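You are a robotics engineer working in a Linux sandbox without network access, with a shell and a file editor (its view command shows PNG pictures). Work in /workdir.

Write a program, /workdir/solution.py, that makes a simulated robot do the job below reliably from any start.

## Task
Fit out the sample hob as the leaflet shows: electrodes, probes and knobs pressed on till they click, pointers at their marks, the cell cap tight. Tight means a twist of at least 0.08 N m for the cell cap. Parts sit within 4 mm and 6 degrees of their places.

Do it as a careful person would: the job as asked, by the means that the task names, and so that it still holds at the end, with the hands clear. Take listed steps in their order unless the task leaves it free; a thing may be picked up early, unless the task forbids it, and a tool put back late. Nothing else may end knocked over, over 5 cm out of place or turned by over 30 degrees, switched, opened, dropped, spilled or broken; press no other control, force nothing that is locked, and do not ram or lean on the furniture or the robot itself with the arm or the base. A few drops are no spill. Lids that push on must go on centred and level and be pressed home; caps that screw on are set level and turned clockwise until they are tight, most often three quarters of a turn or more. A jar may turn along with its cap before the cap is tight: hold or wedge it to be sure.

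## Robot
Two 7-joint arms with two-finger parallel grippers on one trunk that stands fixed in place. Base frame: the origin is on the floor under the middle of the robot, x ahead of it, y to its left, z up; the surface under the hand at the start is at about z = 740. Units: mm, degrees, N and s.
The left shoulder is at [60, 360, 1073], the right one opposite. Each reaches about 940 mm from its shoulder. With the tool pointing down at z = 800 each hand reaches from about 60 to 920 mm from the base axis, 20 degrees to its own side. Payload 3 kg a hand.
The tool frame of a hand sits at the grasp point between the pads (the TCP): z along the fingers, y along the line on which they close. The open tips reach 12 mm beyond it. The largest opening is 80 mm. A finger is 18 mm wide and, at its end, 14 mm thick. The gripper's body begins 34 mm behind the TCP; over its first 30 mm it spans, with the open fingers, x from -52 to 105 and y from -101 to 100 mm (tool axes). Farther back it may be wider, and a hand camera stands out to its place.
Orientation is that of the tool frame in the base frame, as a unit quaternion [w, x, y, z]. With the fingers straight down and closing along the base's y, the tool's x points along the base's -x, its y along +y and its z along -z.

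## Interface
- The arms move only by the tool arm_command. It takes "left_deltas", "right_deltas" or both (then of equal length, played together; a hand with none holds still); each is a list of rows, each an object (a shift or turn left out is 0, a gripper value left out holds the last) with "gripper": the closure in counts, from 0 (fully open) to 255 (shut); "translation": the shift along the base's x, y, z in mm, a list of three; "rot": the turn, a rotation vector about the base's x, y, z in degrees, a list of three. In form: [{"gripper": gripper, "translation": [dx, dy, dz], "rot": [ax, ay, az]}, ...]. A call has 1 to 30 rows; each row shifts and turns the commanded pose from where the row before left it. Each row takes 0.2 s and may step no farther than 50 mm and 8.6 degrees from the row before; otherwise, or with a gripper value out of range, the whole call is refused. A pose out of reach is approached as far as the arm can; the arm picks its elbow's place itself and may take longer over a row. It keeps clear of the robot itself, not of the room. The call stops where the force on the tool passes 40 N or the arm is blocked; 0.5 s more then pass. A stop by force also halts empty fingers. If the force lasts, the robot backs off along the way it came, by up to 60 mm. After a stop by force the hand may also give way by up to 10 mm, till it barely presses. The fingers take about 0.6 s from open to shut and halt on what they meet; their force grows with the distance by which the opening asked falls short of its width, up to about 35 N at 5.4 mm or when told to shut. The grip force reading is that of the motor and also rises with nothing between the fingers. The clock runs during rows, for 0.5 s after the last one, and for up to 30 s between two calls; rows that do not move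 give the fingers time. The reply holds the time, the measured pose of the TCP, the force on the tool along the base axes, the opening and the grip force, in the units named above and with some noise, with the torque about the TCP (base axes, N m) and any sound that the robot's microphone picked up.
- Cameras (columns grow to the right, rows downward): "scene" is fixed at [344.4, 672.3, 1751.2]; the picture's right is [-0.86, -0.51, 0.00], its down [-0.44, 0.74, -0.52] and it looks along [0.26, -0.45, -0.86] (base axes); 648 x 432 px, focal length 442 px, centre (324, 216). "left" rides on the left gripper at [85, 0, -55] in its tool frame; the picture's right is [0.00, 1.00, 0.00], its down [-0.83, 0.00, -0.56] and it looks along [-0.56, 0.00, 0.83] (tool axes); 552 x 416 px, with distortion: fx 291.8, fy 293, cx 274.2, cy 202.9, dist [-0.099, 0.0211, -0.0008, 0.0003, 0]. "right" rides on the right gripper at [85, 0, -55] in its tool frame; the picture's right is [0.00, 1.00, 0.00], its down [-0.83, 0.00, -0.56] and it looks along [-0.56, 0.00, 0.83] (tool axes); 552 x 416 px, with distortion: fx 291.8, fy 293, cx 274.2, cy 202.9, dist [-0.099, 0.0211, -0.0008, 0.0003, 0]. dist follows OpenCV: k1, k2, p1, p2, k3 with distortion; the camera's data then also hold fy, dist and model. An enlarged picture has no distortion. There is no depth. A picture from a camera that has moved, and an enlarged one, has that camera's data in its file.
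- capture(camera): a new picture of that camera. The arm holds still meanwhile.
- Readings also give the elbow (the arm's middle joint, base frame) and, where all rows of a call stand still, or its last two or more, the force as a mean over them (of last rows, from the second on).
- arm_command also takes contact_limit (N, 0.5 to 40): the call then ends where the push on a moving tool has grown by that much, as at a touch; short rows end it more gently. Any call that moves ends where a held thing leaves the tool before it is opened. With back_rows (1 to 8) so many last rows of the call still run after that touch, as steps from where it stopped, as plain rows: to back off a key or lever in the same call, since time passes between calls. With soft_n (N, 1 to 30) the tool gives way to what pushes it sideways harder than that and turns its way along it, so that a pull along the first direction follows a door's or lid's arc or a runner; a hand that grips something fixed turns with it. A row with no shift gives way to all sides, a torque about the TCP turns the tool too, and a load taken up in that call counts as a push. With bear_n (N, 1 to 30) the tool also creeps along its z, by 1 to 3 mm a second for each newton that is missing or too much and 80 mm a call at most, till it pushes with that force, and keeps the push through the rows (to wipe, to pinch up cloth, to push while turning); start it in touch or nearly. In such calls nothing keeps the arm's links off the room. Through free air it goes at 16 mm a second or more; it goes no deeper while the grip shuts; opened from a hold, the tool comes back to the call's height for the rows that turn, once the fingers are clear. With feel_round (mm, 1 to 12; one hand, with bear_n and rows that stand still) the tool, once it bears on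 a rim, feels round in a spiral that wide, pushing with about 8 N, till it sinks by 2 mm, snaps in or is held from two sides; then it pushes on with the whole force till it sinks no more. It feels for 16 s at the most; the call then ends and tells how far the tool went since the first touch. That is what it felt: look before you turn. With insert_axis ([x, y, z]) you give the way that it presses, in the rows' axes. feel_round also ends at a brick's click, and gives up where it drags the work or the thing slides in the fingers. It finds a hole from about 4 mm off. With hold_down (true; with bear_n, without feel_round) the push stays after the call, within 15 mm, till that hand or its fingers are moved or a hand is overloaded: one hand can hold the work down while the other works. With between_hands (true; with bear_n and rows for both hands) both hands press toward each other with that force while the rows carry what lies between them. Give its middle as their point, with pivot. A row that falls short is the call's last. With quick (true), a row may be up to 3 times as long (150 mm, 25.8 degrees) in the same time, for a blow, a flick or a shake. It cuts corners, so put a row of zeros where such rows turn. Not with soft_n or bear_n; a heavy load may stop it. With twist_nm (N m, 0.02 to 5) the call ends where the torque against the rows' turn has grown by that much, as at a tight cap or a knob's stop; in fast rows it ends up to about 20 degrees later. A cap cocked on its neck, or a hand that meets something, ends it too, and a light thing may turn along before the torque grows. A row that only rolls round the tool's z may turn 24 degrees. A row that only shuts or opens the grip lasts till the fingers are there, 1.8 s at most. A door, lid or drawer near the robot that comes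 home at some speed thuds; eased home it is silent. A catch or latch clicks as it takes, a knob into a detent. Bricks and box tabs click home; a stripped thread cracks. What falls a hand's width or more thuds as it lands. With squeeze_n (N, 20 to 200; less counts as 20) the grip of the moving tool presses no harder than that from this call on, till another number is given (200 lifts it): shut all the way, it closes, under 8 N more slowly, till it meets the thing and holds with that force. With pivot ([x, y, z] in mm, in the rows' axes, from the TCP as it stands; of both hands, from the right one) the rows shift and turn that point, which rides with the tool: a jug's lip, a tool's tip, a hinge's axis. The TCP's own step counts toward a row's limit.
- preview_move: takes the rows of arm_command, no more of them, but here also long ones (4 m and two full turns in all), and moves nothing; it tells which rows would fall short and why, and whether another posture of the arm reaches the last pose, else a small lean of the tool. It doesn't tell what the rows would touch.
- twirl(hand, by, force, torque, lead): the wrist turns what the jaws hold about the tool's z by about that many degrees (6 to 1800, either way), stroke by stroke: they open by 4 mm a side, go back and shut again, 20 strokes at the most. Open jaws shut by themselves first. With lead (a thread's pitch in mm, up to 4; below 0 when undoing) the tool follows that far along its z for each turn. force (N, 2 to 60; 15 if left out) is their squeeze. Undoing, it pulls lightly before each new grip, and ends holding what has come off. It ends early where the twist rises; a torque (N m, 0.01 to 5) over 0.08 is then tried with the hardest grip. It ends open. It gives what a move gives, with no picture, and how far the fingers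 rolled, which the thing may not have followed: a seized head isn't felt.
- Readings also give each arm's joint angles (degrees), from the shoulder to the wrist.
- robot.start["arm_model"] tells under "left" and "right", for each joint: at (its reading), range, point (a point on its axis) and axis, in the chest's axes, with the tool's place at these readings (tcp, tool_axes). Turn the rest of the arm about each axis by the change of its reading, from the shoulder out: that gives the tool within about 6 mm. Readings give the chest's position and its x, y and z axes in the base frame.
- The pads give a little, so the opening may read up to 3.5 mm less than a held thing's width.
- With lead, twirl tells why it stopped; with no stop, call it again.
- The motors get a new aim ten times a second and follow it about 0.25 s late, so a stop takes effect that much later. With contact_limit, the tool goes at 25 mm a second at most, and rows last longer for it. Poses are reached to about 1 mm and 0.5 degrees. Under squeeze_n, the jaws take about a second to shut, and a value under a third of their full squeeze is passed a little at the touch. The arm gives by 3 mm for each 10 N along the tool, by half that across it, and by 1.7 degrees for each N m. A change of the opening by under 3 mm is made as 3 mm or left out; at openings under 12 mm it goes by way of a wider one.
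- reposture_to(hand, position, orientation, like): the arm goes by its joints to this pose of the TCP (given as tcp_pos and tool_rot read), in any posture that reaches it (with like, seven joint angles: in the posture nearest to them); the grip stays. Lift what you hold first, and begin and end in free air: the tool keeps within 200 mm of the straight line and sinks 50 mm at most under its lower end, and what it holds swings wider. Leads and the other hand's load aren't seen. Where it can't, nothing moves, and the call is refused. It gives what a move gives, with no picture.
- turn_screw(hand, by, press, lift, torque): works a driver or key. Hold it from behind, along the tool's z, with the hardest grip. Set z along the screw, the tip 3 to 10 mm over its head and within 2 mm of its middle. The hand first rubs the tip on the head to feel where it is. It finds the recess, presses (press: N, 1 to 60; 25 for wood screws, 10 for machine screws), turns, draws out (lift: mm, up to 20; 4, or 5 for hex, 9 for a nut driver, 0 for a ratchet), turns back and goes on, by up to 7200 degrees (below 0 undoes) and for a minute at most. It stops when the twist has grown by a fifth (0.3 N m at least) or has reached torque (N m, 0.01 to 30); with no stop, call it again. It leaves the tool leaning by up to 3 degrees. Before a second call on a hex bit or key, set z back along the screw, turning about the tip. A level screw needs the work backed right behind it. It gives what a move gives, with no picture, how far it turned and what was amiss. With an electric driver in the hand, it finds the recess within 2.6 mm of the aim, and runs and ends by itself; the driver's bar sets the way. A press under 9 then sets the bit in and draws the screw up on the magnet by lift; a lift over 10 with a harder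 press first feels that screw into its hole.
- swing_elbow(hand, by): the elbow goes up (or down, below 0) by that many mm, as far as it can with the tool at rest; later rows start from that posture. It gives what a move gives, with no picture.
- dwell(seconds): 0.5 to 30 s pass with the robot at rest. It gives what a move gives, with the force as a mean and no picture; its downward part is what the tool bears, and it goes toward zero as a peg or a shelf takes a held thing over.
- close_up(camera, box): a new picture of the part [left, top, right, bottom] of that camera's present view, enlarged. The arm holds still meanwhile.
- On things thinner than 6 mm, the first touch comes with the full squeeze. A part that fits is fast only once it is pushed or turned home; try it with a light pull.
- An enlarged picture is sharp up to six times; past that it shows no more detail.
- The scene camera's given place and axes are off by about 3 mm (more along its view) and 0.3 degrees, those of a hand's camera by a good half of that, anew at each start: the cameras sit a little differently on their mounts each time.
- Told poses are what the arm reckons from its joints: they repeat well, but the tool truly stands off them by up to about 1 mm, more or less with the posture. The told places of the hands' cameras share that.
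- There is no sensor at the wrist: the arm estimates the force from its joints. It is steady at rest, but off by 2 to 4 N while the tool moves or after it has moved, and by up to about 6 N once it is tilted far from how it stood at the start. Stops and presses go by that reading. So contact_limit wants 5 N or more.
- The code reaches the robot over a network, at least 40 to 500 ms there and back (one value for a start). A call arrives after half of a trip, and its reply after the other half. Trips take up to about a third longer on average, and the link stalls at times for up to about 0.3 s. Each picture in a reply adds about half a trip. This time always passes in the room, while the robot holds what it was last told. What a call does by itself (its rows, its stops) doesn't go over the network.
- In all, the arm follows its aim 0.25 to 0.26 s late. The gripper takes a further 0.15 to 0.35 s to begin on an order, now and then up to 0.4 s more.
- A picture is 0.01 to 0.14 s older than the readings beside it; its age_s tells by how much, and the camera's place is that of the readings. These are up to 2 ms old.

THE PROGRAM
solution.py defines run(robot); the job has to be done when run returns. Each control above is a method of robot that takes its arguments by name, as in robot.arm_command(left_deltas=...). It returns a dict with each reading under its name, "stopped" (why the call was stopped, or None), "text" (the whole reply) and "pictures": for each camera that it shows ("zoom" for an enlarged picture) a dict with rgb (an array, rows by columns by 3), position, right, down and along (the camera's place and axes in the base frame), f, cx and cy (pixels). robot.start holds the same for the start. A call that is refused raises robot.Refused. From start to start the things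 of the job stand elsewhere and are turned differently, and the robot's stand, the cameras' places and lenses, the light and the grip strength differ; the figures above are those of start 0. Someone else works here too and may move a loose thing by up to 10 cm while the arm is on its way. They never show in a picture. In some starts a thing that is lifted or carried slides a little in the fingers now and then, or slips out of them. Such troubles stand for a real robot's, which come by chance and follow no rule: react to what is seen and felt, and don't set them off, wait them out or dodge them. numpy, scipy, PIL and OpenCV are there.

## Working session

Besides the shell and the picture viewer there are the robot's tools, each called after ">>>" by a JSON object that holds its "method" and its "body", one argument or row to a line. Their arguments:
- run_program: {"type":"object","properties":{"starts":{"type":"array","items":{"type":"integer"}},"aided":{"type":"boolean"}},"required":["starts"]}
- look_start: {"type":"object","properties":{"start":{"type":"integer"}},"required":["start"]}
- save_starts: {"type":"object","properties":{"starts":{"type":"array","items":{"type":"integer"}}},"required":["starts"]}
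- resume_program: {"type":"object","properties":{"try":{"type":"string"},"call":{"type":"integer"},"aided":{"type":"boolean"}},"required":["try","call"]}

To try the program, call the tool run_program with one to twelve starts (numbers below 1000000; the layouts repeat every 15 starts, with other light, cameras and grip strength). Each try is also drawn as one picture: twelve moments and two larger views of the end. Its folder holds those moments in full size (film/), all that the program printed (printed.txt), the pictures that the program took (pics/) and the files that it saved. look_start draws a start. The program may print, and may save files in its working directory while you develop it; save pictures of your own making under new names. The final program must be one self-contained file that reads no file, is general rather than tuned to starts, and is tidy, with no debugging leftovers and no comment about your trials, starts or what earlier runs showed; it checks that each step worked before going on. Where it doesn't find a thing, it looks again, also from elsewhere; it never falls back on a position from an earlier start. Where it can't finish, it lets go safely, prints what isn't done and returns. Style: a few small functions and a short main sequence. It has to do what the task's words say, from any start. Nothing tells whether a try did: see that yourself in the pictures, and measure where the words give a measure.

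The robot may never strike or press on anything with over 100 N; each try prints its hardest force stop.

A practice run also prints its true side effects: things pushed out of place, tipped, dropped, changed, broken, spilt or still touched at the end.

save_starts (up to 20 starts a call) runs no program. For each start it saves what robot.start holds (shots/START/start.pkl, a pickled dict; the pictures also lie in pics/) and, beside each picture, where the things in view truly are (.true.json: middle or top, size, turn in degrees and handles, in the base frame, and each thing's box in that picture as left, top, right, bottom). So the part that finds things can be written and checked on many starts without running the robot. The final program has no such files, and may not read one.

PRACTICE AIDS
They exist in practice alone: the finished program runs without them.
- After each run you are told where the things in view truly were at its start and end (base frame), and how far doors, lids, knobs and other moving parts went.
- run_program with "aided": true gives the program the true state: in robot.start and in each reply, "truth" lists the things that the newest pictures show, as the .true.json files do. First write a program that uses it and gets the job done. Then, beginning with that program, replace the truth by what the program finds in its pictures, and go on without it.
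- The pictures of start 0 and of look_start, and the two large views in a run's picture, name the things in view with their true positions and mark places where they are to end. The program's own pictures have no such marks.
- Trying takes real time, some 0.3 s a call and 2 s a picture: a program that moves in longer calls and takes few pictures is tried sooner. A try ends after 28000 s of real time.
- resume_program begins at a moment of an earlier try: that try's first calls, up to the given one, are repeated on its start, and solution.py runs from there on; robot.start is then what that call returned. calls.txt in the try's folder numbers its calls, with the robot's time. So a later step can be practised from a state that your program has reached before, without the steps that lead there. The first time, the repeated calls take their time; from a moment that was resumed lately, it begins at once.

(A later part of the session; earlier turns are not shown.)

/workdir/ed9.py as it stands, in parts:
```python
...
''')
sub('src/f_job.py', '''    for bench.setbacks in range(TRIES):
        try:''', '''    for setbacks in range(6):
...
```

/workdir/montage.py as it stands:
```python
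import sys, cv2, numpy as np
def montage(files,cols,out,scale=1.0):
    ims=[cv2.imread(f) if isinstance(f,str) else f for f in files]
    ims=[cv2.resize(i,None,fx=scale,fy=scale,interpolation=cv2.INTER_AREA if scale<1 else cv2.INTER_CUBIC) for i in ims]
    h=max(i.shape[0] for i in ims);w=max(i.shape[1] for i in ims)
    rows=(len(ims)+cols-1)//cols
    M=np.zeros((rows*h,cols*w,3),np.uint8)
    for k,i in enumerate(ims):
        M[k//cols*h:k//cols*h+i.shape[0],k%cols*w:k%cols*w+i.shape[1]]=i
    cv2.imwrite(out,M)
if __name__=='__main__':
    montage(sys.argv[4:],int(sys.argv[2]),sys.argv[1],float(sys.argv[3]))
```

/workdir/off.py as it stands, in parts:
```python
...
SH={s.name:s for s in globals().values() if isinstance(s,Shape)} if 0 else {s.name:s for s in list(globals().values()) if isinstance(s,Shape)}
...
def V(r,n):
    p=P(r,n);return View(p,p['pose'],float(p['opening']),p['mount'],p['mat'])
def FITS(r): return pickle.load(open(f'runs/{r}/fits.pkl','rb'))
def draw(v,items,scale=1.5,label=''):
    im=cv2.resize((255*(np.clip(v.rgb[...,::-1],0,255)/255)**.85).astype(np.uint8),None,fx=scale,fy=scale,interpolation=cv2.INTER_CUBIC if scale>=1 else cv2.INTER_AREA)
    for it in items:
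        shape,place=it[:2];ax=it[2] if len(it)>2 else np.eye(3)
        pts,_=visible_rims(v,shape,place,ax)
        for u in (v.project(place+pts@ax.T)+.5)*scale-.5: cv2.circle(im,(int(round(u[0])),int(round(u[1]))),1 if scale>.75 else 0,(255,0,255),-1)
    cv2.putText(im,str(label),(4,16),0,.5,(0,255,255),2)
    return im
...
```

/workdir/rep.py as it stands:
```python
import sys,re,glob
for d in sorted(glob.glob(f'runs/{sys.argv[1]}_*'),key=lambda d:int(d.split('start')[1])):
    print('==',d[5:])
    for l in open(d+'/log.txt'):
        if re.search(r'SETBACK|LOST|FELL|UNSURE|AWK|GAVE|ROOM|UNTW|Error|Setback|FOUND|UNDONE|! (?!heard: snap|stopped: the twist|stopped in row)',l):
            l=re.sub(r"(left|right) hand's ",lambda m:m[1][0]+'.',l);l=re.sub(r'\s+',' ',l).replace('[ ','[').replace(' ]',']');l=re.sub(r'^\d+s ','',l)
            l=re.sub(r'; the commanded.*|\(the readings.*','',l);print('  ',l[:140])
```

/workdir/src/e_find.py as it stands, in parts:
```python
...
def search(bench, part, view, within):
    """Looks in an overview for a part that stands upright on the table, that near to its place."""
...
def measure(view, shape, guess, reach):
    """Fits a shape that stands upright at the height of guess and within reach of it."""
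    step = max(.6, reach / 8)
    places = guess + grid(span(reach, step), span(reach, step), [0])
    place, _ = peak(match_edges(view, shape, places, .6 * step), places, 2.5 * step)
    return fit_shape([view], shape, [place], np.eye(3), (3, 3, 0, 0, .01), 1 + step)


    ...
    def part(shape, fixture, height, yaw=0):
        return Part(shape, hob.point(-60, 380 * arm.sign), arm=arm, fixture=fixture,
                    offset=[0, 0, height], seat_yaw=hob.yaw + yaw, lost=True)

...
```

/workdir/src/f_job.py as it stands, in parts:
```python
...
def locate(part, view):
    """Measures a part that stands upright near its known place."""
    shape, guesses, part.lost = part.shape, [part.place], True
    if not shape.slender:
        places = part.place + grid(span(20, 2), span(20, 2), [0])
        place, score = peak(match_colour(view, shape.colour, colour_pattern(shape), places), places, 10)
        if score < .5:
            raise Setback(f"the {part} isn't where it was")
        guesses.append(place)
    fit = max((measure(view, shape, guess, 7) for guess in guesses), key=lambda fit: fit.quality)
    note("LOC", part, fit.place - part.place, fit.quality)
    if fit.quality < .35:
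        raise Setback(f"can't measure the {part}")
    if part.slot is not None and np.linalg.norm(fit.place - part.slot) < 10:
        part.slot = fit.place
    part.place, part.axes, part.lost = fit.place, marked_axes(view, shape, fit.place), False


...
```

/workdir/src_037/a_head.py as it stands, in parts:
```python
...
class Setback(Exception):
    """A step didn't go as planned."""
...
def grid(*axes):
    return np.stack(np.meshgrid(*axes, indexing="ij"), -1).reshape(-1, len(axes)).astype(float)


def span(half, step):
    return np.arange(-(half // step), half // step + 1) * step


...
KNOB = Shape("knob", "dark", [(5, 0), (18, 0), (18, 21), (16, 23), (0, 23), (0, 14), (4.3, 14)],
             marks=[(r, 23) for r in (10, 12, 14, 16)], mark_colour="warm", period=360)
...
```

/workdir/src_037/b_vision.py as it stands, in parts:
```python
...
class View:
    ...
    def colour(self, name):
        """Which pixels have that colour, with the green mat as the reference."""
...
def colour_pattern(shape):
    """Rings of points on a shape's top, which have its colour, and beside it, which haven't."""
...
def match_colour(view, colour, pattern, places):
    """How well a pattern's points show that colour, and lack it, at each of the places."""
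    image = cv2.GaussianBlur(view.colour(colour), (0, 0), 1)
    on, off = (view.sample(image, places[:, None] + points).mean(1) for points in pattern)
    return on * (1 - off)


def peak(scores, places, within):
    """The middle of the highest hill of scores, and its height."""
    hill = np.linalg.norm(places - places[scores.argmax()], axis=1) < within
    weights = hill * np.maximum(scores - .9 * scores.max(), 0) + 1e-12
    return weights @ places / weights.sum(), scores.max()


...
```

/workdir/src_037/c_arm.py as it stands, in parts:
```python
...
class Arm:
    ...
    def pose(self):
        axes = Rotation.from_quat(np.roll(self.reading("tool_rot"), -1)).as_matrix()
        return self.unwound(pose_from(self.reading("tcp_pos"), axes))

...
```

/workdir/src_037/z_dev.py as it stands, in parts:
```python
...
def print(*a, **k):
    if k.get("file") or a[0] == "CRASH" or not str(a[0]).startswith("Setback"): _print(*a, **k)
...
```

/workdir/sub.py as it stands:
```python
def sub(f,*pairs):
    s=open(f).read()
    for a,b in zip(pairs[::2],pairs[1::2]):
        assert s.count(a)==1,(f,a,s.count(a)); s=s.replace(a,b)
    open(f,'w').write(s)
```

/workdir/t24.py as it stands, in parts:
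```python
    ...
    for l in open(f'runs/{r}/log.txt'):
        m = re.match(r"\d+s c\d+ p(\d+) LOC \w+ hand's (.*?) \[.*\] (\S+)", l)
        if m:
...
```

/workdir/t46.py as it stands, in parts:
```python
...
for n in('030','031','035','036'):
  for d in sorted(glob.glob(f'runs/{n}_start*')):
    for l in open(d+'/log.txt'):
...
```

```bash
cd /workdir; python rep.py 037 | grep -v -E "rolled: 88|strokes"; for d in runs/037_start*; do echo -n "$(grep -c 'heard: snap' $d/log.txt) "; done; echo; sq() { sed -E "s/(left|right) hand's //g; s/  +/ /g; s/\[ /[/g; s/ \]/]/g; s/^[0-9]+s //" | cut -c1-130; }; grep -B3 -A3 "40 N" runs/037_start115/log.txt | sq
```

```text
== 037_start112
   c40 p14 SETBACK l.cell cap l.cell stopped in row 4 (left hand): the held thing left the tool
   c41 p14 FELL l.cell [650.7 151.4 837.4] 
   c214 p45 SETBACK l.crown the fingers didn't close on the l.crown 
== 037_start113
== 037_start114
   c212 p50 SETBACK r.flame ring stopped in row 4 (right hand): the held thing left the tool
   c216 p50 FELL r.flame ring [702.7 -414.8 860.6] 
== 037_start115
== 037_start116
   c108 p22 SETBACK r.drip pan the fingers didn't close on the r.drip pan 
   c188 p43 SETBACK l.crown stopped in row 2 (left hand): the held thing left the tool
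   c189 p43 FELL l.crown [820.3 599.1 760.3] 
== 037_start117
== 037_start118
   c149 p33 ROOM l.centre cap 42.59 ["l.knob"] [np.float64(18.09785231173183)] 
   c151 p34 SETBACK l.centre cap the l.knob isn't where it was 
   c157 p34 ROOM l.centre cap 44.26 ["l.knob"] [np.float64(19.766589086536197)] 
   c311 p71 ! fingers rolled: 893.0 
== 037_start119
== 037_start120
   c257 p61 SETBACK r.pan support stopped in row 8 (right hand): the held thing left the tool
   c261 p61 FELL r.pan support [820.2 -56.2 862.4] 
   c282 p69 SETBACK r.pan support the r.pan support doesn't go in 
   c364 p85 SETBACK r.knob seal stopped in row 6 (right hand): the held thing left the tool
   c368 p85 FELL r.knob seal [619.2 -263.5 837.3] 
== 037_start121
== 037_start122
   c147 p33 SETBACK l.drip pan the fingers met something above the l.drip pan 
== 037_start123
6 6 6 6 6 6 6 6 6 6 6 6 
c198 p47 HELD crown [-0.1 -0. -0.1] [0. -0.1 0.] 0.86 open 65.1 24.8
c201 p48 HELD crown [0. 0.2 0.] [-0.1 0. -0.] 0.81 open 65.1 24.9
c203 p48 DOWN crown 0.84 entry 33.0 [0.5 0.7 0.8 -0.1 0.2 -0.1] [1.1 -0.9 1.]
c204 p48 ! stopped in row 1 (right hand): the force on the tool passed its limit at 40 N (the readings are from after the stop); t
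c207 p49 SEAT crown [0.2 0.9 0.] 0.89 [0.2 0.8 0.5] 0.19 0.89 0
c209 p50 LOC flame ring [0.8 1.6 0.] 0.95
c209 p50 PLAN flame ring [689.7 -383.8 740.] 38.83 [679.4 -422. 757.8 165. 0. 0.] 23 right
```

```bash
cd /workdir; sq() { sed -E "s/(left|right) hand's //g; s/  +/ /g; s/\[ /[/g; s/ \]/]/g; s/^[0-9]+s //" | cut -c1-130; }; awk '$1>=202 && $1<=206' runs/037_start115/moves.txt | sq; grep -E "PLAN right.*crown" runs/037_start115/log.txt | sq; awk '{c=substr($2,2)+0; if (c>=147 && c<=175) print}' runs/037_start118/log.txt | sq;  awk '{c=substr($2,2)+0; if (c>=261 && c<=305) print}' runs/037_start120/log.txt | sq
```

```text
202 346 arm_com right 1 [808.6 -22.6 876.] [-1.6 0.2 -2.4] 65.1 25.0 [35 58 -15 64 -2 44 -134] 
203 351 arm_com right 19 6 [809.5 -21.4 837.3] [1.1 -0.9 1.] 64.8 25.3 [36 62 -16 62 -1 42 -134] 
204 352 arm_com right 1 [808.8 -21.3 835.9] [-0.5 -0.4 1.7] 78.1 0.0 [36 62 -16 62 -1 42 -134] STOP
205 353 arm_com right 2 [809.2 -20.8 865.] [-1.5 -0.1 0.3] 78.1 0.1 [36 60 -15 63 -1 44 -134] 
206 354 arm_com right 4 [783.9 -14. 906.] [1. -1.4 -0.1] 78.1 0.0 [39 51 -16 72 -3 43 -133] 
c194 p46 PLAN crown [883.6 -429.6 740.] 6.67 [882.8 -429.4 774.5 165. 19.3 -5.2] 80 right
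c149 p33 SEAT drip pan [0. 0.4 0.] 0.61 [0.1 0.6 0.2] 0.2 0.63 0
c149 p33 ROOM centre cap 42.59 ["knob"] [np.float64(18.09785231173183)]
c151 p34 SETBACK centre cap the knob isn't where it was
c157 p34 ROOM centre cap 44.26 ["knob"] [np.float64(19.766589086536197)]
c161 p36 EXAM knob [612.3 309.5 751.5] [612.2 309.4 740.1] 0.35 0.83
c163 p37 LOC knob [-0. 0. -0.] 0.83
c163 p37 PLAN knob [612.2 309.4 740.] 22.02 [612.2 309.4 757.5 -45.4 0. 0.] 48 left
c167 p38 HELD knob [-0.2 -0.1 -0.3] [0.2 0.1 0.] 0.88 open 35.2 35.7
c168 p38 ASIDE knob [610. 420. 740.] 0.07 -> 0 0.0 [609.7 420.4 756.4 -45.6 0.1 0.2]
c174 p39 LOC centre cap [-0.7 2.1 0.] 0.74
c174 p39 PLAN centre cap [604. 260.9 740.] 9.34 [603.3 261.1 756.9 -195. 9.7 -2.6] 40 left
c261 p61 FELL pan support [820.2 -56.2 862.4]
c269 p64 EXAM pan support [820.2 -56.2 802.7] [830.4 -45.8 800.2] 6.17 0.0
c275 p67 EXAM pan support [856. -122.2 774.3] [856.1 -122.9 776.9] 31.31 0.59
c275 p67 PLAN pan support [856.1 -122.9 776.9] 10.97 [835.3 -114. 855.3 122.7 7.7 5.] 26 right
c279 p68 HELD pan support [-0.3 -1.7 -0.3] [-3.6 0.9 -2.1] 0.53 open 5.6 30.9
c282 p69 HELD pan support [-4.1 2. -2.2] [2.7 -4.2 1.7] 0.89 open 5.4 30.7
c282 p69 SETBACK pan support the pan support doesn't go in
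c287 p69 ASIDE pan support [780. -280. 739.5] 5.14 -> 0 0.02 [740.4 -242.5 796.4 134.7 23.9 -22.9]
c293 p70 LOC pan support [-0. -1.8 0.] 0.91
c293 p70 PLAN pan support [780. -281.8 739.5] 2.36 [818. -320.1 796. 134.7 0. 0.] 26 right
c297 p71 HELD pan support [-1. -0.4 -1.6] [0.1 -0.1 -0.] 0.7 open 5.4 30.8
c300 p72 HELD pan support [0.3 -0. 0.3] [-0.1 0.2 0.] 0.7 open 5.4 30.9
c302 p72 DOWN pan support 0.88 entry 45.0 [0. -0.3 0.9 -0.3 0.4 0.] [-0.5 -1. -1.5]
```

```bash
cd /workdir; cat > t47.py <<'E'
from off import *
ims=[]
for run,n,pl in (('037_start118',34,[612,309.4,740]),('037_start118',37,[612,309.4,740]),('036_start103',34,[612,309.4,740])):
    v=V(run,n);pl=np.array(pl)
    places = pl + grid(span(20, 2), span(20, 2), [0])
    print(peak(match_colour(v,'dark',colour_pattern(KNOB),places),places,10),v.mat,v.pose.round())
    ims.append(np.vstack([draw(v,[(KNOB,pl)],1),np.dstack([np.uint8(v.colour('dark')*255)]*3)]))
cv2.imwrite('m.png',cv2.resize(np.hstack(ims),None,fx=.6,fy=.6))
E
python t47.py
```

```text
(array([615.9, 318.5, 740. ]), np.float32(0.37679386)) [55.  99.9 73.1] [611. 312. 832. -49.  -0.  -0.]
(array([613.9, 318.3, 740. ]), np.float32(0.57052815)) [52.6 95.9 69.9] [612. 309. 832. -44.   0.   0.]
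(array([610.7, 320.1, 740. ]), np.float32(0.3363167)) [ 53.  100.1  78.3] [612. 308. 832. -53.   0.  -0.]
```

View /workdir/m.png

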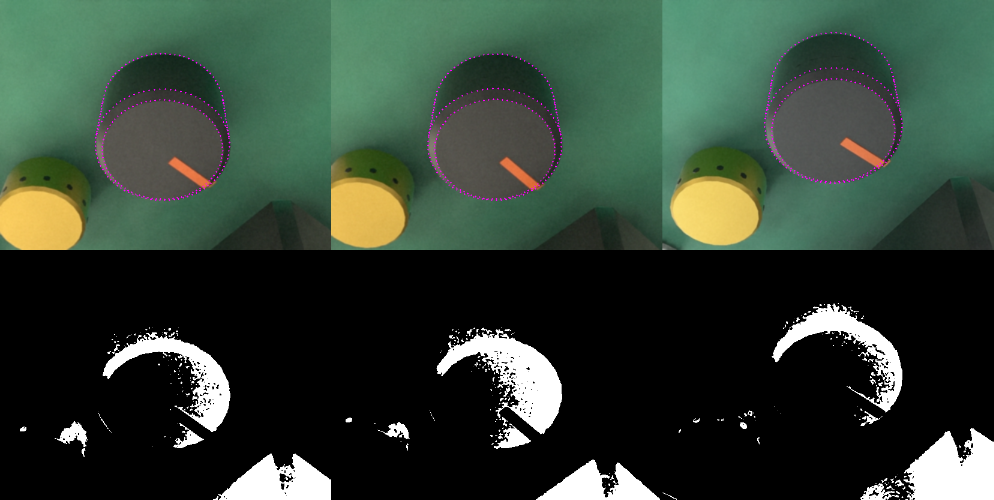

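```bash
cd /workdir; cat > t48.py <<'E'
from off import *
import re,collections
from multiprocessing import Pool
jobs=[];neg=[]
for n in('030','031','035','036','037'):
  for d in sorted(glob.glob(f'runs/{n}_start*')):
    L=open(d+'/log.txt').read().split('\n');F=FITS(d[5:])
    for i,l in enumerate(L):
        m=re.search(r"p(\d+) LOC \w+ hand's (.*?) \[",l)
        if m and not SH[m[2]].slender:
            f=[f for f in F if int(m[1]) in f['views']];f=max(f,key=lambda f:f['q']);jobs.append((d[5:],int(m[1]),m[2],f['place'],f['q']))
        m=re.search(r"p(\d+) SETBACK.* the \w+ hand's (.*?) isn't where",l)
        if m:
            e=[re.search(r"EXAM.*?\[(.*?)\] \[(.*?)\] [\d.]+ ([\d.]+)",x) for x in L[i:i+4]];e=[x for x in e if x]
            neg.append((d[5:],int(m[1]),m[2]))
def one(j):
    r,n,name,pl,q=j;sh=SH[name];v=V(r,n);places=pl+grid(span(20,2),span(20,2),[0])
    return name,peak(match_colour(v,sh.colour,colour_pattern(sh),places),places,10)[1],q
def two(j):
    r,n,name=j;sh=SH[name];v=V(r,n)
    ray=v.axes.T@np.r_[(np.array([276,208])-v.centre)/v.focal,1];pl=v.eye+ray*(740+sh.height/2-v.eye[2])/ray[2];pl[2]=740
    places=pl+grid(span(20,2),span(20,2),[0]);p,s=peak(match_colour(v,sh.colour,colour_pattern(sh),places),places,10)
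    return r[:3]+r[9:],n,name,round(float(s),2),round(max(measure(v,sh,g,7).quality for g in (pl,p)),2)
with Pool(2) as p: R=p.map(one,jobs);N=p.map(two,neg)
D=collections.defaultdict(list)
for k,s,q in R:D[k].append((s,q))
np.set_printoptions(precision=2)
for k,v in D.items():print(k,len(v),np.percentile(np.array(v)[:,0],[0,2,10,50]),np.percentile(np.array(v)[:,1],[0,2,10,50]))
print(N)
E
python t48.py
```

```text
cell cap 327 [0.97 1.   1.   1.  ] [0.59 0.64 0.7  0.75]
drip pan 128 [0.92 0.94 0.97 0.98] [0.72 0.74 0.76 0.8 ]
centre cap 123 [1. 1. 1. 1.] [0.4  0.65 0.74 0.79]
crown 121 [1. 1. 1. 1.] [0.84 0.85 0.88 0.92]
flame ring 122 [0.89 0.9  0.92 0.96] [0.88 0.92 0.94 0.95]
pan support 124 [0.62 0.65 0.66 0.83] [0.8  0.83 0.87 0.91]
knob seal 119 [1. 1. 1. 1.] [0.79 0.81 0.82 0.85]
knob 124 [0.58 0.85 0.94 0.96] [0.69 0.74 0.79 0.83]
[('03074', 38, 'centre cap', 0.43, np.float64(0.19)), ('03074', 42, 'centre cap', 0.43, np.float64(0.19)), ('03074', 46, 'centre cap', 0.44, np.float64(0.19)), ('03074', 50, 'centre cap', 0.45, np.float64(0.2)), ('03183', 20, 'drip pan', 0.29, np.float64(0.13)), ('03589', 37, 'crown', 0.0, np.float64(0.04)), ('036103', 34, 'knob', 0.33, np.float64(0.8)), ('037118', 34, 'knob', 0.38, np.float64(0.81))]
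```

```bash
cd /workdir; cat > ed10.py <<'E'
from sub import sub
sub('src/f_job.py', '''    shape, guesses, part.lost = part.shape, [part.place], True
''', '''    shape, guesses, least, part.lost = part.shape, [part.place], .35, True
''', '''        if score < .5:
            raise Setback(f"the {part} isn't where it was")
        guesses.append(place)
''', '''        guesses, least = guesses + [place], least if score > .5 else .55
''', '''    if fit.quality < .35:
        raise Setback(f"can't measure the {part}")
''', '''    if fit.quality < least:
        raise Setback(f"the {part} isn't where it was")
''')
E
python ed10.py; ./build.sh; sed -n '/^def locate/,/^def backed/p' src/f_job.py; cp -r src src_038
```

```text
1586 solution.py
def locate(part, view):
    """Measures a part that stands upright near its known place."""
    shape, guesses, least, part.lost = part.shape, [part.place], .35, True
    if not shape.slender:
        places = part.place + grid(span(20, 2), span(20, 2), [0])
        place, score = peak(match_colour(view, shape.colour, colour_pattern(shape), places), places, 10)
        guesses, least = guesses + [place], least if score > .5 else .55
    fit = max((measure(view, shape, guess, 7) for guess in guesses), key=lambda fit: fit.quality)
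    note("LOC", part, fit.place - part.place, fit.quality)
    if fit.quality < least:
        raise Setback(f"the {part} isn't where it was")
    if part.slot is not None and np.linalg.norm(fit.place - part.slot) < 10:
        part.slot = fit.place
    part.place, part.axes, part.lost = fit.place, marked_axes(view, shape, fit.place), False


def backed_off(pose):
```

>>> {"method": "run_program", "body": {
  "starts": [124,125,126,127,128,129,130,131,132,133,134,135]
}}

```text
start 124: the program ran to its end; ended at 730 s after 366 calls; force stops 0; side effects: none; picture: runs/038_start124/film.png
truly, at the start (base frame, mm): drip pan middle [614.0, 432.0, 747.0], turned -92.0 degrees; burner crown middle [861.0, 616.0, 753.0], turned -66.0 degrees; flame ring middle [702.0, 589.0, 746.0], turned -99.0 degrees; centre cap middle [562.0, 260.0, 748.0], turned -69.0 degrees; pan support middle [818.0, 436.0, 769.0], turned -92.0 degrees; knob seal middle [593.0, 611.0, 743.0], turned -121.0 degrees; drip pan middle [651.0, -247.0, 747.0], turned -98.0 degrees; burner crown middle [832.0, -393.0, 753.0], turned -83.0 degrees; flame ring middle [706.0, -417.0, 746.0], turned -79.0 degrees; centre cap middle [564.0, -58.0, 748.0], turned -82.0 degrees; pan support middle [846.0, -237.0, 769.0], turned -84.0 degrees; knob seal middle [586.0, -409.0, 743.0], turned -84.0 degrees; igniter cell middle [588.0, 100.0, 769.0], turned -90.0 degrees; burner electrode middle [588.0, 195.0, 767.0], turned -90.0 degrees; flame probe middle [588.0, 150.0, 767.0], turned -90.0 degrees; pointer knob middle [593.0, 316.0, 751.0], turned -99.0 degrees
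truly, at the end (base frame, mm): drip pan middle [811.0, 222.0, 805.0], turned -94.0 degrees; burner crown middle [811.0, 222.0, 816.0], turned -67.0 degrees; flame ring middle [812.0, 221.0, 828.0], turned -149.0 degrees; centre cap middle [810.0, 222.0, 828.0], turned -69.0 degrees; pan support middle [811.0, 223.0, 827.0], turned -90.0 degrees; knob seal middle [685.0, 176.0, 801.0], turned -121.0 degrees; drip pan middle [811.0, -23.0, 805.0], turned -116.0 degrees; burner crown middle [811.0, -22.0, 816.0], turned -79.0 degrees; flame ring middle [811.0, -22.0, 828.0], turned -98.0 degrees; centre cap middle [810.0, -22.0, 828.0], turned -84.0 degrees; pan support middle [811.0, -22.0, 827.0], turned -90.0 degrees; knob seal middle [684.0, 24.0, 801.0], turned -84.0 degrees; igniter cell middle [685.0, 100.0, 797.0], turned -90.0 degrees; burner electrode middle [832.0, 222.0, 822.0], turned -90.0 degrees; flame probe middle [789.0, 222.0, 822.0], turned -90.0 degrees; pointer knob middle [685.0, 175.0, 817.0], turned -90.0 degrees
The hob is fitted out.

start 125: the program ran to its end; ended at 654 s after 360 calls; force stops 0; side effects: none; picture: runs/038_start125/film.png
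truly, at the start (base frame, mm): drip pan middle [634.0, 437.0, 747.0], turned -90.0 degrees; burner crown middle [827.0, 621.0, 753.0], turned -100.0 degrees; flame ring middle [688.0, 600.0, 746.0], turned -108.0 degrees; centre cap middle [555.0, 258.0, 748.0], turned -78.0 degrees; pan support middle [830.0, 435.0, 769.0], turned -90.0 degrees; knob seal middle [587.0, 560.0, 743.0], turned -107.0 degrees; drip pan middle [628.0, -234.0, 747.0], turned -88.0 degrees; burner crown middle [890.0, -400.0, 753.0], turned -82.0 degrees; flame ring middle [711.0, -429.0, 746.0], turned -95.0 degrees; centre cap middle [586.0, -66.0, 748.0], turned -91.0 degrees; pan support middle [826.0, -225.0, 769.0], turned -97.0 degrees; knob seal middle [592.0, -397.0, 743.0], turned -88.0 degrees; igniter cell middle [588.0, 100.0, 769.0], turned -90.0 degrees; burner electrode middle [588.0, 195.0, 767.0], turned -90.0 degrees; flame probe middle [588.0, 150.0, 767.0], turned -90.0 degrees; pointer knob middle [611.0, 305.0, 751.0], turned -99.0 degrees
truly, at the end (base frame, mm): drip pan middle [811.0, 222.0, 805.0], turned -94.0 degrees; burner crown middle [811.0, 221.0, 816.0], turned -101.0 degrees; flame ring middle [812.0, 221.0, 828.0], turned -113.0 degrees; centre cap middle [811.0, 222.0, 828.0], turned -78.0 degrees; pan support middle [812.0, 222.0, 827.0], turned -90.0 degrees; knob seal middle [685.0, 175.0, 801.0], turned -112.0 degrees; drip pan middle [809.0, -23.0, 805.0], turned -108.0 degrees; burner crown middle [809.0, -22.0, 816.0], turned -82.0 degrees; flame ring middle [809.0, -23.0, 828.0], turned -117.0 degrees; centre cap middle [810.0, -22.0, 828.0], turned -96.0 degrees; pan support middle [811.0, -23.0, 827.0], turned -90.0 degrees; knob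 seal middle [684.0, 25.0, 801.0], turned -88.0 degrees; igniter cell middle [686.0, 99.0, 797.0], turned -80.0 degrees; burner electrode middle [832.0, 222.0, 822.0], turned -90.0 degrees; flame probe middle [789.0, 222.0, 822.0], turned -101.0 degrees; pointer knob middle [685.0, 175.0, 817.0], turned -90.0 degrees
The hob is fitted out.

start 126: the program ran to its end; ended at 790 s after 433 calls; force stops 0; side effects: none; picture: runs/038_start126/film.png
truly, at the start (base frame, mm): drip pan middle [635.0, 454.0, 747.0], turned -88.0 degrees; burner crown middle [833.0, 626.0, 753.0], turned -124.0 degrees; flame ring middle [713.0, 629.0, 746.0], turned -91.0 degrees; centre cap middle [612.0, 277.0, 748.0], turned -80.0 degrees; pan support middle [827.0, 432.0, 769.0], turned -92.0 degrees; knob seal middle [616.0, 587.0, 743.0], turned -64.0 degrees; drip pan middle [676.0, -243.0, 747.0], turned -99.0 degrees; burner crown middle [835.0, -402.0, 753.0], turned -83.0 degrees; flame ring middle [706.0, -406.0, 746.0], turned -77.0 degrees; centre cap middle [559.0, -76.0, 748.0], turned -85.0 degrees; pan support middle [863.0, -247.0, 769.0], turned -94.0 degrees; knob seal middle [592.0, -391.0, 743.0], turned -70.0 degrees; igniter cell middle [588.0, 100.0, 769.0], turned -90.0 degrees; burner electrode middle [588.0, 195.0, 767.0], turned -90.0 degrees; flame probe middle [588.0, 150.0, 767.0], turned -90.0 degrees; pointer knob middle [608.0, 343.0, 751.0], turned -69.0 degrees
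truly, at the end (base frame, mm): drip pan middle [811.0, 221.0, 805.0], turned -91.0 degrees; burner crown middle [810.0, 221.0, 816.0], turned -124.0 degrees; flame ring middle [811.0, 221.0, 828.0], turned -53.0 degrees; centre cap middle [809.0, 222.0, 828.0], turned -80.0 degrees; pan support middle [811.0, 222.0, 827.0], turned -90.0 degrees; knob seal middle [685.0, 175.0, 801.0], turned -67.0 degrees; drip pan middle [809.0, -24.0, 805.0], turned -116.0 degrees; burner crown middle [810.0, -22.0, 816.0], turned -78.0 degrees; flame ring middle [810.0, -23.0, 828.0], turned -97.0 degrees; centre cap middle [810.0, -22.0, 828.0], turned -79.0 degrees; pan support middle [810.0, -24.0, 827.0], turned -90.0 degrees; knob seal middle [686.0, 25.0, 801.0], turned -68.0 degrees; burner electrode middle [831.0, 222.0, 822.0], turned -90.0 degrees; flame probe middle [789.0, 222.0, 822.0], turned -90.0 degrees; pointer knob middle [685.0, 175.0, 817.0], turned -89.0 degrees; burner electrode middle [831.0, -22.0, 822.0], turned -85.0 degrees
The hob is fitted out.

start 127: the program ran to its end; ended at 746 s after 385 calls; force stops 0; side effects: none; picture: runs/038_start127/film.png
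truly, at the start (base frame, mm): drip pan middle [615.0, 436.0, 747.0], turned -90.0 degrees; burner crown middle [850.0, 614.0, 753.0], turned -57.0 degrees; flame ring middle [707.0, 597.0, 746.0], turned -91.0 degrees; centre cap middle [607.0, 266.0, 748.0], turned -61.0 degrees; pan support middle [817.0, 440.0, 769.0], turned -89.0 degrees; knob seal middle [562.0, 569.0, 743.0], turned -95.0 degrees; drip pan middle [653.0, -255.0, 747.0], turned -87.0 degrees; burner crown middle [918.0, -399.0, 753.0], turned -64.0 degrees; flame ring middle [700.0, -421.0, 746.0], turned -104.0 degrees; centre cap middle [575.0, -76.0, 748.0], turned -99.0 degrees; pan support middle [835.0, -232.0, 769.0], turned -92.0 degrees; knob seal middle [582.0, -401.0, 743.0], turned -78.0 degrees; igniter cell middle [588.0, 100.0, 769.0], turned -90.0 degrees; burner electrode middle [588.0, 195.0, 767.0], turned -90.0 degrees; flame probe middle [588.0, 150.0, 767.0], turned -90.0 degrees; pointer knob middle [603.0, 325.0, 751.0], turned -79.0 degrees
truly, at the end (base frame, mm): drip pan middle [810.0, 222.0, 805.0], turned -94.0 degrees; burner crown middle [811.0, 222.0, 816.0], turned -57.0 degrees; flame ring middle [811.0, 221.0, 828.0], turned -136.0 degrees; centre cap middle [811.0, 222.0, 828.0], turned -61.0 degrees; pan support middle [811.0, 223.0, 827.0], turned -90.0 degrees; knob seal middle [685.0, 176.0, 801.0], turned -96.0 degrees; drip pan middle [809.0, -22.0, 805.0], turned -106.0 degrees; burner crown middle [811.0, -22.0, 816.0], turned -64.0 degrees; flame ring middle [810.0, -22.0, 828.0], turned -130.0 degrees; centre cap middle [810.0, -22.0, 828.0], turned -94.0 degrees; pan support middle [808.0, -22.0, 827.0], turned -90.0 degrees; knob seal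 middle [685.0, 25.0, 801.0], turned -46.0 degrees; igniter cell middle [685.0, 100.0, 797.0], turned -80.0 degrees; burner electrode middle [831.0, 222.0, 822.0], turned -100.0 degrees; flame probe middle [789.0, 222.0, 822.0], turned -95.0 degrees; pointer knob middle [685.0, 175.0, 817.0], turned -91.0 degrees
The hob is fitted out.

start 128: the program ran to its end; ended at 704 s after 379 calls; force stops 0; side effects: none; picture: runs/038_start128/film.png
truly, at the start (base frame, mm): drip pan middle [638.0, 447.0, 747.0], turned -99.0 degrees; burner crown middle [846.0, 604.0, 753.0], turned -104.0 degrees; flame ring middle [693.0, 596.0, 746.0], turned -98.0 degrees; centre cap middle [566.0, 258.0, 748.0], turned -89.0 degrees; pan support middle [827.0, 435.0, 769.0], turned -91.0 degrees; knob seal middle [573.0, 608.0, 743.0], turned -89.0 degrees; drip pan middle [627.0, -235.0, 747.0], turned -90.0 degrees; burner crown middle [868.0, -407.0, 753.0], turned -112.0 degrees; flame ring middle [689.0, -371.0, 746.0], turned -94.0 degrees; centre cap middle [596.0, -61.0, 748.0], turned -92.0 degrees; pan support middle [918.0, -238.0, 769.0], turned -88.0 degrees; knob seal middle [593.0, -363.0, 743.0], turned -98.0 degrees; igniter cell middle [588.0, 100.0, 769.0], turned -90.0 degrees; burner electrode middle [588.0, 195.0, 767.0], turned -90.0 degrees; flame probe middle [588.0, 150.0, 767.0], turned -90.0 degrees; pointer knob middle [578.0, 329.0, 751.0], turned -105.0 degrees
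truly, at the end (base frame, mm): drip pan middle [810.0, 223.0, 805.0], turned -95.0 degrees; burner crown middle [811.0, 222.0, 816.0], turned -104.0 degrees; flame ring middle [810.0, 222.0, 828.0], turned -98.0 degrees; centre cap middle [811.0, 222.0, 828.0], turned -89.0 degrees; pan support middle [811.0, 223.0, 827.0], turned -89.0 degrees; knob seal middle [685.0, 176.0, 801.0], turned -89.0 degrees; drip pan middle [809.0, -23.0, 805.0], turned -104.0 degrees; burner crown middle [810.0, -22.0, 816.0], turned -92.0 degrees; flame ring middle [809.0, -22.0, 828.0], turned -112.0 degrees; centre cap middle [811.0, -22.0, 828.0], turned -88.0 degrees; pan support middle [809.0, -23.0, 827.0], turned -90.0 degrees; knob seal middle [685.0, 25.0, 801.0], turned -99.0 degrees; igniter cell middle [685.0, 100.0, 797.0], turned -80.0 degrees; burner electrode middle [832.0, 222.0, 822.0], turned -90.0 degrees; flame probe middle [789.0, 222.0, 822.0], turned -100.0 degrees; pointer knob middle [685.0, 175.0, 817.0], turned -89.0 degrees
The hob is fitted out.

start 129: the program ran to its end; ended at 821 s after 399 calls; force stops 0; side effects: none; picture: runs/038_start129/film.png
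truly, at the start (base frame, mm): drip pan middle [621.0, 454.0, 747.0], turned -95.0 degrees; burner crown middle [861.0, 562.0, 753.0], turned -89.0 degrees; flame ring middle [694.0, 610.0, 746.0], turned -84.0 degrees; centre cap middle [568.0, 275.0, 748.0], turned -86.0 degrees; pan support middle [831.0, 424.0, 769.0], turned -90.0 degrees; knob seal middle [578.0, 580.0, 743.0], turned -89.0 degrees; drip pan middle [634.0, -249.0, 747.0], turned -77.0 degrees; burner crown middle [842.0, -409.0, 753.0], turned -64.0 degrees; flame ring middle [701.0, -419.0, 746.0], turned -79.0 degrees; centre cap middle [610.0, -59.0, 748.0], turned -71.0 degrees; pan support middle [861.0, -242.0, 769.0], turned -87.0 degrees; knob seal middle [595.0, -371.0, 743.0], turned -90.0 degrees; igniter cell middle [588.0, 100.0, 769.0], turned -90.0 degrees; burner electrode middle [588.0, 195.0, 767.0], turned -90.0 degrees; flame probe middle [588.0, 150.0, 767.0], turned -90.0 degrees; pointer knob middle [607.0, 332.0, 751.0], turned -87.0 degrees
truly, at the end (base frame, mm): drip pan middle [810.0, 222.0, 805.0], turned -94.0 degrees; burner crown middle [810.0, 223.0, 816.0], turned -88.0 degrees; flame ring middle [810.0, 224.0, 828.0], turned -137.0 degrees; centre cap middle [811.0, 222.0, 828.0], turned -86.0 degrees; pan support middle [812.0, 223.0, 827.0], turned -89.0 degrees; knob seal middle [685.0, 175.0, 801.0], turned -89.0 degrees; drip pan middle [810.0, -24.0, 805.0], turned -93.0 degrees; burner crown middle [810.0, -22.0, 816.0], turned -59.0 degrees; flame ring middle [811.0, -23.0, 828.0], turned -104.0 degrees; centre cap middle [811.0, -22.0, 828.0], turned -70.0 degrees; pan support middle [810.0, -25.0, 827.0], turned -90.0 degrees; knob seal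 middle [685.0, 24.0, 801.0], turned -90.0 degrees; igniter cell middle [684.0, 100.0, 797.0], turned -80.0 degrees; burner electrode middle [832.0, 222.0, 822.0], turned -100.0 degrees; flame probe middle [789.0, 222.0, 822.0], turned -115.0 degrees; pointer knob middle [685.0, 175.0, 817.0], turned -90.0 degrees
The hob is fitted out.

start 130: the program ran to its end; ended at 960 s after 419 calls; force stops 0; side effects: none; picture: runs/038_start130/film.png
truly, at the start (base frame, mm): drip pan middle [642.0, 450.0, 747.0], turned -87.0 degrees; burner crown middle [854.0, 636.0, 753.0], turned -79.0 degrees; flame ring middle [703.0, 594.0, 746.0], turned -101.0 degrees; centre cap middle [614.0, 260.0, 748.0], turned -87.0 degrees; pan support middle [835.0, 416.0, 769.0], turned -91.0 degrees; knob seal middle [613.0, 571.0, 743.0], turned -87.0 degrees; drip pan middle [678.0, -242.0, 747.0], turned -87.0 degrees; burner crown middle [884.0, -430.0, 753.0], turned -76.0 degrees; flame ring middle [690.0, -384.0, 746.0], turned -97.0 degrees; centre cap middle [561.0, -58.0, 748.0], turned -118.0 degrees; pan support middle [859.0, -239.0, 769.0], turned -80.0 degrees; knob seal middle [587.0, -418.0, 743.0], turned -96.0 degrees; igniter cell middle [588.0, 100.0, 769.0], turned -90.0 degrees; burner electrode middle [588.0, 195.0, 767.0], turned -90.0 degrees; flame probe middle [588.0, 150.0, 767.0], turned -90.0 degrees; pointer knob middle [554.0, 299.0, 751.0], turned -90.0 degrees
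truly, at the end (base frame, mm): drip pan middle [810.0, 222.0, 805.0], turned -90.0 degrees; burner crown middle [811.0, 222.0, 816.0], turned -79.0 degrees; flame ring middle [811.0, 221.0, 828.0], turned -101.0 degrees; centre cap middle [810.0, 221.0, 828.0], turned -87.0 degrees; pan support middle [811.0, 221.0, 827.0], turned -91.0 degrees; knob seal middle [685.0, 175.0, 801.0], turned -87.0 degrees; drip pan middle [809.0, -23.0, 805.0], turned -91.0 degrees; burner crown middle [810.0, -22.0, 816.0], turned -77.0 degrees; flame ring middle [810.0, -22.0, 828.0], turned -124.0 degrees; centre cap middle [810.0, -21.0, 828.0], turned -118.0 degrees; pan support middle [810.0, -23.0, 827.0], turned -90.0 degrees; knob seal middle [642.0, -166.0, 743.0], turned -96.0 degrees; igniter cell middle [685.0, 100.0, 797.0], turned -80.0 degrees; burner electrode middle [832.0, 222.0, 822.0], turned -119.0 degrees; flame probe middle [789.0, 222.0, 822.0], turned -95.0 degrees; pointer knob middle [554.0, 299.0, 751.0], turned -90.0 degrees
Not done: left hand's knob, right hand's knob seal, right hand's knob.

start 131: the program ran to its end; ended at 854 s after 404 calls; force stops 0; side effects: none; picture: runs/038_start131/film.png
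truly, at the start (base frame, mm): drip pan middle [643.0, 436.0, 747.0], turned -90.0 degrees; burner crown middle [822.0, 599.0, 753.0], turned -100.0 degrees; flame ring middle [685.0, 585.0, 746.0], turned -100.0 degrees; centre cap middle [582.0, 271.0, 748.0], turned -82.0 degrees; pan support middle [825.0, 428.0, 769.0], turned -96.0 degrees; knob seal middle [590.0, 590.0, 743.0], turned -110.0 degrees; drip pan middle [625.0, -249.0, 747.0], turned -83.0 degrees; burner crown middle [844.0, -395.0, 753.0], turned -91.0 degrees; flame ring middle [687.0, -404.0, 746.0], turned -93.0 degrees; centre cap middle [553.0, -61.0, 748.0], turned -84.0 degrees; pan support middle [823.0, -227.0, 769.0], turned -85.0 degrees; knob seal middle [585.0, -414.0, 743.0], turned -72.0 degrees; igniter cell middle [588.0, 100.0, 769.0], turned -90.0 degrees; burner electrode middle [588.0, 195.0, 767.0], turned -90.0 degrees; flame probe middle [588.0, 150.0, 767.0], turned -90.0 degrees; pointer knob middle [605.0, 323.0, 751.0], turned -96.0 degrees
truly, at the end (base frame, mm): drip pan middle [809.0, 222.0, 805.0], turned -93.0 degrees; burner crown middle [810.0, 222.0, 816.0], turned -101.0 degrees; flame ring middle [810.0, 221.0, 828.0], turned -103.0 degrees; centre cap middle [809.0, 222.0, 828.0], turned -82.0 degrees; pan support middle [810.0, 221.0, 827.0], turned -90.0 degrees; knob seal middle [684.0, 176.0, 801.0], turned -112.0 degrees; drip pan middle [810.0, -22.0, 805.0], turned -99.0 degrees; burner crown middle [810.0, -21.0, 816.0], turned -87.0 degrees; flame ring middle [809.0, -22.0, 828.0], turned -114.0 degrees; centre cap middle [811.0, -22.0, 828.0], turned -84.0 degrees; pan support middle [811.0, -22.0, 827.0], turned -90.0 degrees; knob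 seal middle [685.0, 25.0, 801.0], turned -67.0 degrees; igniter cell middle [685.0, 101.0, 797.0], turned -90.0 degrees; burner electrode middle [832.0, 222.0, 822.0], turned -90.0 degrees; flame probe middle [789.0, 222.0, 822.0], turned -90.0 degrees; pointer knob middle [685.0, 175.0, 817.0], turned -91.0 degrees
The hob is fitted out.

start 132: the program ran to its end; ended at 863 s after 410 calls; force stops 0; side effects: none; picture: runs/038_start132/film.png
truly, at the start (base frame, mm): drip pan middle [645.0, 430.0, 747.0], turned -90.0 degrees; burner crown middle [868.0, 605.0, 753.0], turned -95.0 degrees; flame ring middle [696.0, 619.0, 746.0], turned -109.0 degrees; centre cap middle [565.0, 259.0, 748.0], turned -75.0 degrees; pan support middle [819.0, 428.0, 769.0], turned -86.0 degrees; knob seal middle [571.0, 559.0, 743.0], turned -84.0 degrees; drip pan middle [645.0, -230.0, 747.0], turned -90.0 degrees; burner crown middle [835.0, -404.0, 753.0], turned -113.0 degrees; flame ring middle [709.0, -376.0, 746.0], turned -102.0 degrees; centre cap middle [604.0, -76.0, 748.0], turned -106.0 degrees; pan support middle [870.0, -230.0, 769.0], turned -79.0 degrees; knob seal middle [580.0, -408.0, 743.0], turned -96.0 degrees; igniter cell middle [588.0, 100.0, 769.0], turned -90.0 degrees; burner electrode middle [588.0, 195.0, 767.0], turned -90.0 degrees; flame probe middle [588.0, 150.0, 767.0], turned -90.0 degrees; pointer knob middle [583.0, 315.0, 751.0], turned -90.0 degrees
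truly, at the end (base frame, mm): drip pan middle [810.0, 222.0, 805.0], turned -94.0 degrees; burner crown middle [811.0, 221.0, 816.0], turned -95.0 degrees; flame ring middle [812.0, 221.0, 828.0], turned -126.0 degrees; centre cap middle [810.0, 222.0, 828.0], turned -75.0 degrees; pan support middle [811.0, 222.0, 827.0], turned -90.0 degrees; knob seal middle [686.0, 175.0, 801.0], turned -83.0 degrees; drip pan middle [810.0, -23.0, 805.0], turned -106.0 degrees; burner crown middle [810.0, -22.0, 816.0], turned -108.0 degrees; flame ring middle [809.0, -22.0, 828.0], turned -124.0 degrees; centre cap middle [810.0, -23.0, 828.0], turned -111.0 degrees; pan support middle [812.0, -23.0, 827.0], turned 0.0 degrees; knob seal middle [685.0, 24.0, 801.0], turned -96.0 degrees; burner electrode middle [832.0, 222.0, 822.0], turned -89.0 degrees; flame probe middle [789.0, 222.0, 822.0], turned -100.0 degrees; pointer knob middle [685.0, 175.0, 817.0], turned -93.0 degrees; burner electrode middle [832.0, -22.0, 822.0], turned -85.0 degrees
The hob is fitted out.

start 133: the program ran to its end; ended at 690 s after 368 calls; force stops 0; side effects: none; picture: runs/038_start133/film.png
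truly, at the start (base frame, mm): drip pan middle [645.0, 430.0, 747.0], turned -90.0 degrees; burner crown middle [871.0, 607.0, 753.0], turned -93.0 degrees; flame ring middle [695.0, 577.0, 746.0], turned -86.0 degrees; centre cap middle [604.0, 261.0, 748.0], turned -91.0 degrees; pan support middle [817.0, 428.0, 769.0], turned -95.0 degrees; knob seal middle [582.0, 565.0, 743.0], turned -71.0 degrees; drip pan middle [677.0, -235.0, 747.0], turned -90.0 degrees; burner crown middle [851.0, -417.0, 753.0], turned -74.0 degrees; flame ring middle [707.0, -381.0, 746.0], turned -84.0 degrees; centre cap middle [587.0, -70.0, 748.0], turned -101.0 degrees; pan support middle [868.0, -240.0, 769.0], turned -87.0 degrees; knob seal middle [563.0, -404.0, 743.0], turned -94.0 degrees; igniter cell middle [588.0, 100.0, 769.0], turned -90.0 degrees; burner electrode middle [588.0, 195.0, 767.0], turned -90.0 degrees; flame probe middle [588.0, 150.0, 767.0], turned -90.0 degrees; pointer knob middle [612.0, 310.0, 751.0], turned -90.0 degrees
truly, at the end (base frame, mm): drip pan middle [811.0, 222.0, 805.0], turned -94.0 degrees; burner crown middle [810.0, 223.0, 816.0], turned -93.0 degrees; flame ring middle [810.0, 224.0, 828.0], turned -86.0 degrees; centre cap middle [811.0, 222.0, 828.0], turned -96.0 degrees; pan support middle [811.0, 222.0, 827.0], turned -90.0 degrees; knob seal middle [685.0, 176.0, 801.0], turned -67.0 degrees; drip pan middle [811.0, -23.0, 805.0], turned -107.0 degrees; burner crown middle [811.0, -22.0, 816.0], turned -69.0 degrees; flame ring middle [810.0, -22.0, 828.0], turned -99.0 degrees; centre cap middle [810.0, -22.0, 828.0], turned -101.0 degrees; pan support middle [811.0, -23.0, 827.0], turned -90.0 degrees; knob seal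 middle [685.0, 25.0, 801.0], turned -94.0 degrees; igniter cell middle [685.0, 100.0, 797.0], turned -80.0 degrees; burner electrode middle [832.0, 222.0, 822.0], turned -100.0 degrees; flame probe middle [789.0, 222.0, 822.0], turned -96.0 degrees; pointer knob middle [685.0, 175.0, 817.0], turned -89.0 degrees
The hob is fitted out.

start 134: the program ran to its end; ended at 737 s after 399 calls; force stops 0; side effects: none; picture: runs/038_start134/film.png
truly, at the start (base frame, mm): drip pan middle [649.0, 434.0, 747.0], turned -90.0 degrees; burner crown middle [867.0, 606.0, 753.0], turned -83.0 degrees; flame ring middle [680.0, 591.0, 746.0], turned -85.0 degrees; centre cap middle [618.0, 274.0, 748.0], turned -81.0 degrees; pan support middle [830.0, 435.0, 769.0], turned -90.0 degrees; knob seal middle [572.0, 548.0, 743.0], turned -87.0 degrees; drip pan middle [643.0, -243.0, 747.0], turned -96.0 degrees; burner crown middle [852.0, -426.0, 753.0], turned -102.0 degrees; flame ring middle [694.0, -419.0, 746.0], turned -85.0 degrees; centre cap middle [584.0, -66.0, 748.0], turned -60.0 degrees; pan support middle [820.0, -219.0, 769.0], turned -88.0 degrees; knob seal middle [584.0, -377.0, 743.0], turned -120.0 degrees; igniter cell middle [588.0, 100.0, 769.0], turned -90.0 degrees; burner electrode middle [588.0, 195.0, 767.0], turned -90.0 degrees; flame probe middle [588.0, 150.0, 767.0], turned -90.0 degrees; pointer knob middle [584.0, 323.0, 751.0], turned -91.0 degrees
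truly, at the end (base frame, mm): drip pan middle [809.0, 222.0, 805.0], turned -92.0 degrees; burner crown middle [810.0, 221.0, 816.0], turned -83.0 degrees; flame ring middle [810.0, 221.0, 828.0], turned 29.0 degrees; centre cap middle [811.0, 222.0, 828.0], turned -82.0 degrees; pan support middle [810.0, 224.0, 827.0], turned -91.0 degrees; knob seal middle [685.0, 175.0, 801.0], turned -88.0 degrees; drip pan middle [811.0, -22.0, 805.0], turned -115.0 degrees; burner crown middle [811.0, -22.0, 816.0], turned -94.0 degrees; flame ring middle [810.0, -22.0, 828.0], turned -110.0 degrees; centre cap middle [810.0, -22.0, 828.0], turned -65.0 degrees; pan support middle [811.0, -22.0, 827.0], turned -90.0 degrees; knob seal middle [685.0, 24.0, 801.0], turned -142.0 degrees; igniter cell middle [685.0, 99.0, 797.0], turned -80.0 degrees; burner electrode middle [832.0, 222.0, 822.0], turned -90.0 degrees; flame probe middle [789.0, 222.0, 822.0], turned -100.0 degrees; pointer knob middle [685.0, 175.0, 817.0], turned -90.0 degrees
The hob is fitted out.

start 135: the program ran to its end; ended at 764 s after 390 calls; force stops 0; side effects: none; picture: runs/038_start135/film.png
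truly, at the start (base frame, mm): drip pan middle [618.0, 442.0, 747.0], turned -95.0 degrees; burner crown middle [826.0, 608.0, 753.0], turned -99.0 degrees; flame ring middle [700.0, 588.0, 746.0], turned -80.0 degrees; centre cap middle [567.0, 276.0, 748.0], turned -73.0 degrees; pan support middle [821.0, 422.0, 769.0], turned -89.0 degrees; knob seal middle [577.0, 565.0, 743.0], turned -80.0 degrees; drip pan middle [619.0, -253.0, 747.0], turned -89.0 degrees; burner crown middle [820.0, -385.0, 753.0], turned -118.0 degrees; flame ring middle [687.0, -418.0, 746.0], turned -102.0 degrees; centre cap middle [583.0, -77.0, 748.0], turned -71.0 degrees; pan support middle [865.0, -225.0, 769.0], turned -86.0 degrees; knob seal middle [589.0, -390.0, 743.0], turned -106.0 degrees; igniter cell middle [588.0, 100.0, 769.0], turned -90.0 degrees; burner electrode middle [588.0, 195.0, 767.0], turned -90.0 degrees; flame probe middle [588.0, 150.0, 767.0], turned -90.0 degrees; pointer knob middle [588.0, 328.0, 751.0], turned -90.0 degrees
truly, at the end (base frame, mm): drip pan middle [810.0, 222.0, 805.0], turned -94.0 degrees; burner crown middle [810.0, 222.0, 816.0], turned -98.0 degrees; flame ring middle [810.0, 223.0, 828.0], turned -80.0 degrees; centre cap middle [810.0, 222.0, 828.0], turned -73.0 degrees; pan support middle [811.0, 223.0, 827.0], turned -90.0 degrees; knob seal middle [686.0, 176.0, 801.0], turned -79.0 degrees; drip pan middle [810.0, -22.0, 805.0], turned -104.0 degrees; burner crown middle [810.0, -22.0, 816.0], turned -21.0 degrees; flame ring middle [809.0, -22.0, 828.0], turned -116.0 degrees; centre cap middle [810.0, -21.0, 828.0], turned -76.0 degrees; pan support middle [811.0, -20.0, 827.0], turned -90.0 degrees; knob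 seal middle [685.0, 24.0, 801.0], turned -112.0 degrees; igniter cell middle [686.0, 100.0, 797.0], turned -80.0 degrees; burner electrode middle [832.0, 222.0, 822.0], turned -100.0 degrees; flame probe middle [789.0, 222.0, 822.0], turned -110.0 degrees; pointer knob middle [685.0, 175.0, 817.0], turned -89.0 degrees
The hob is fitted out.
```

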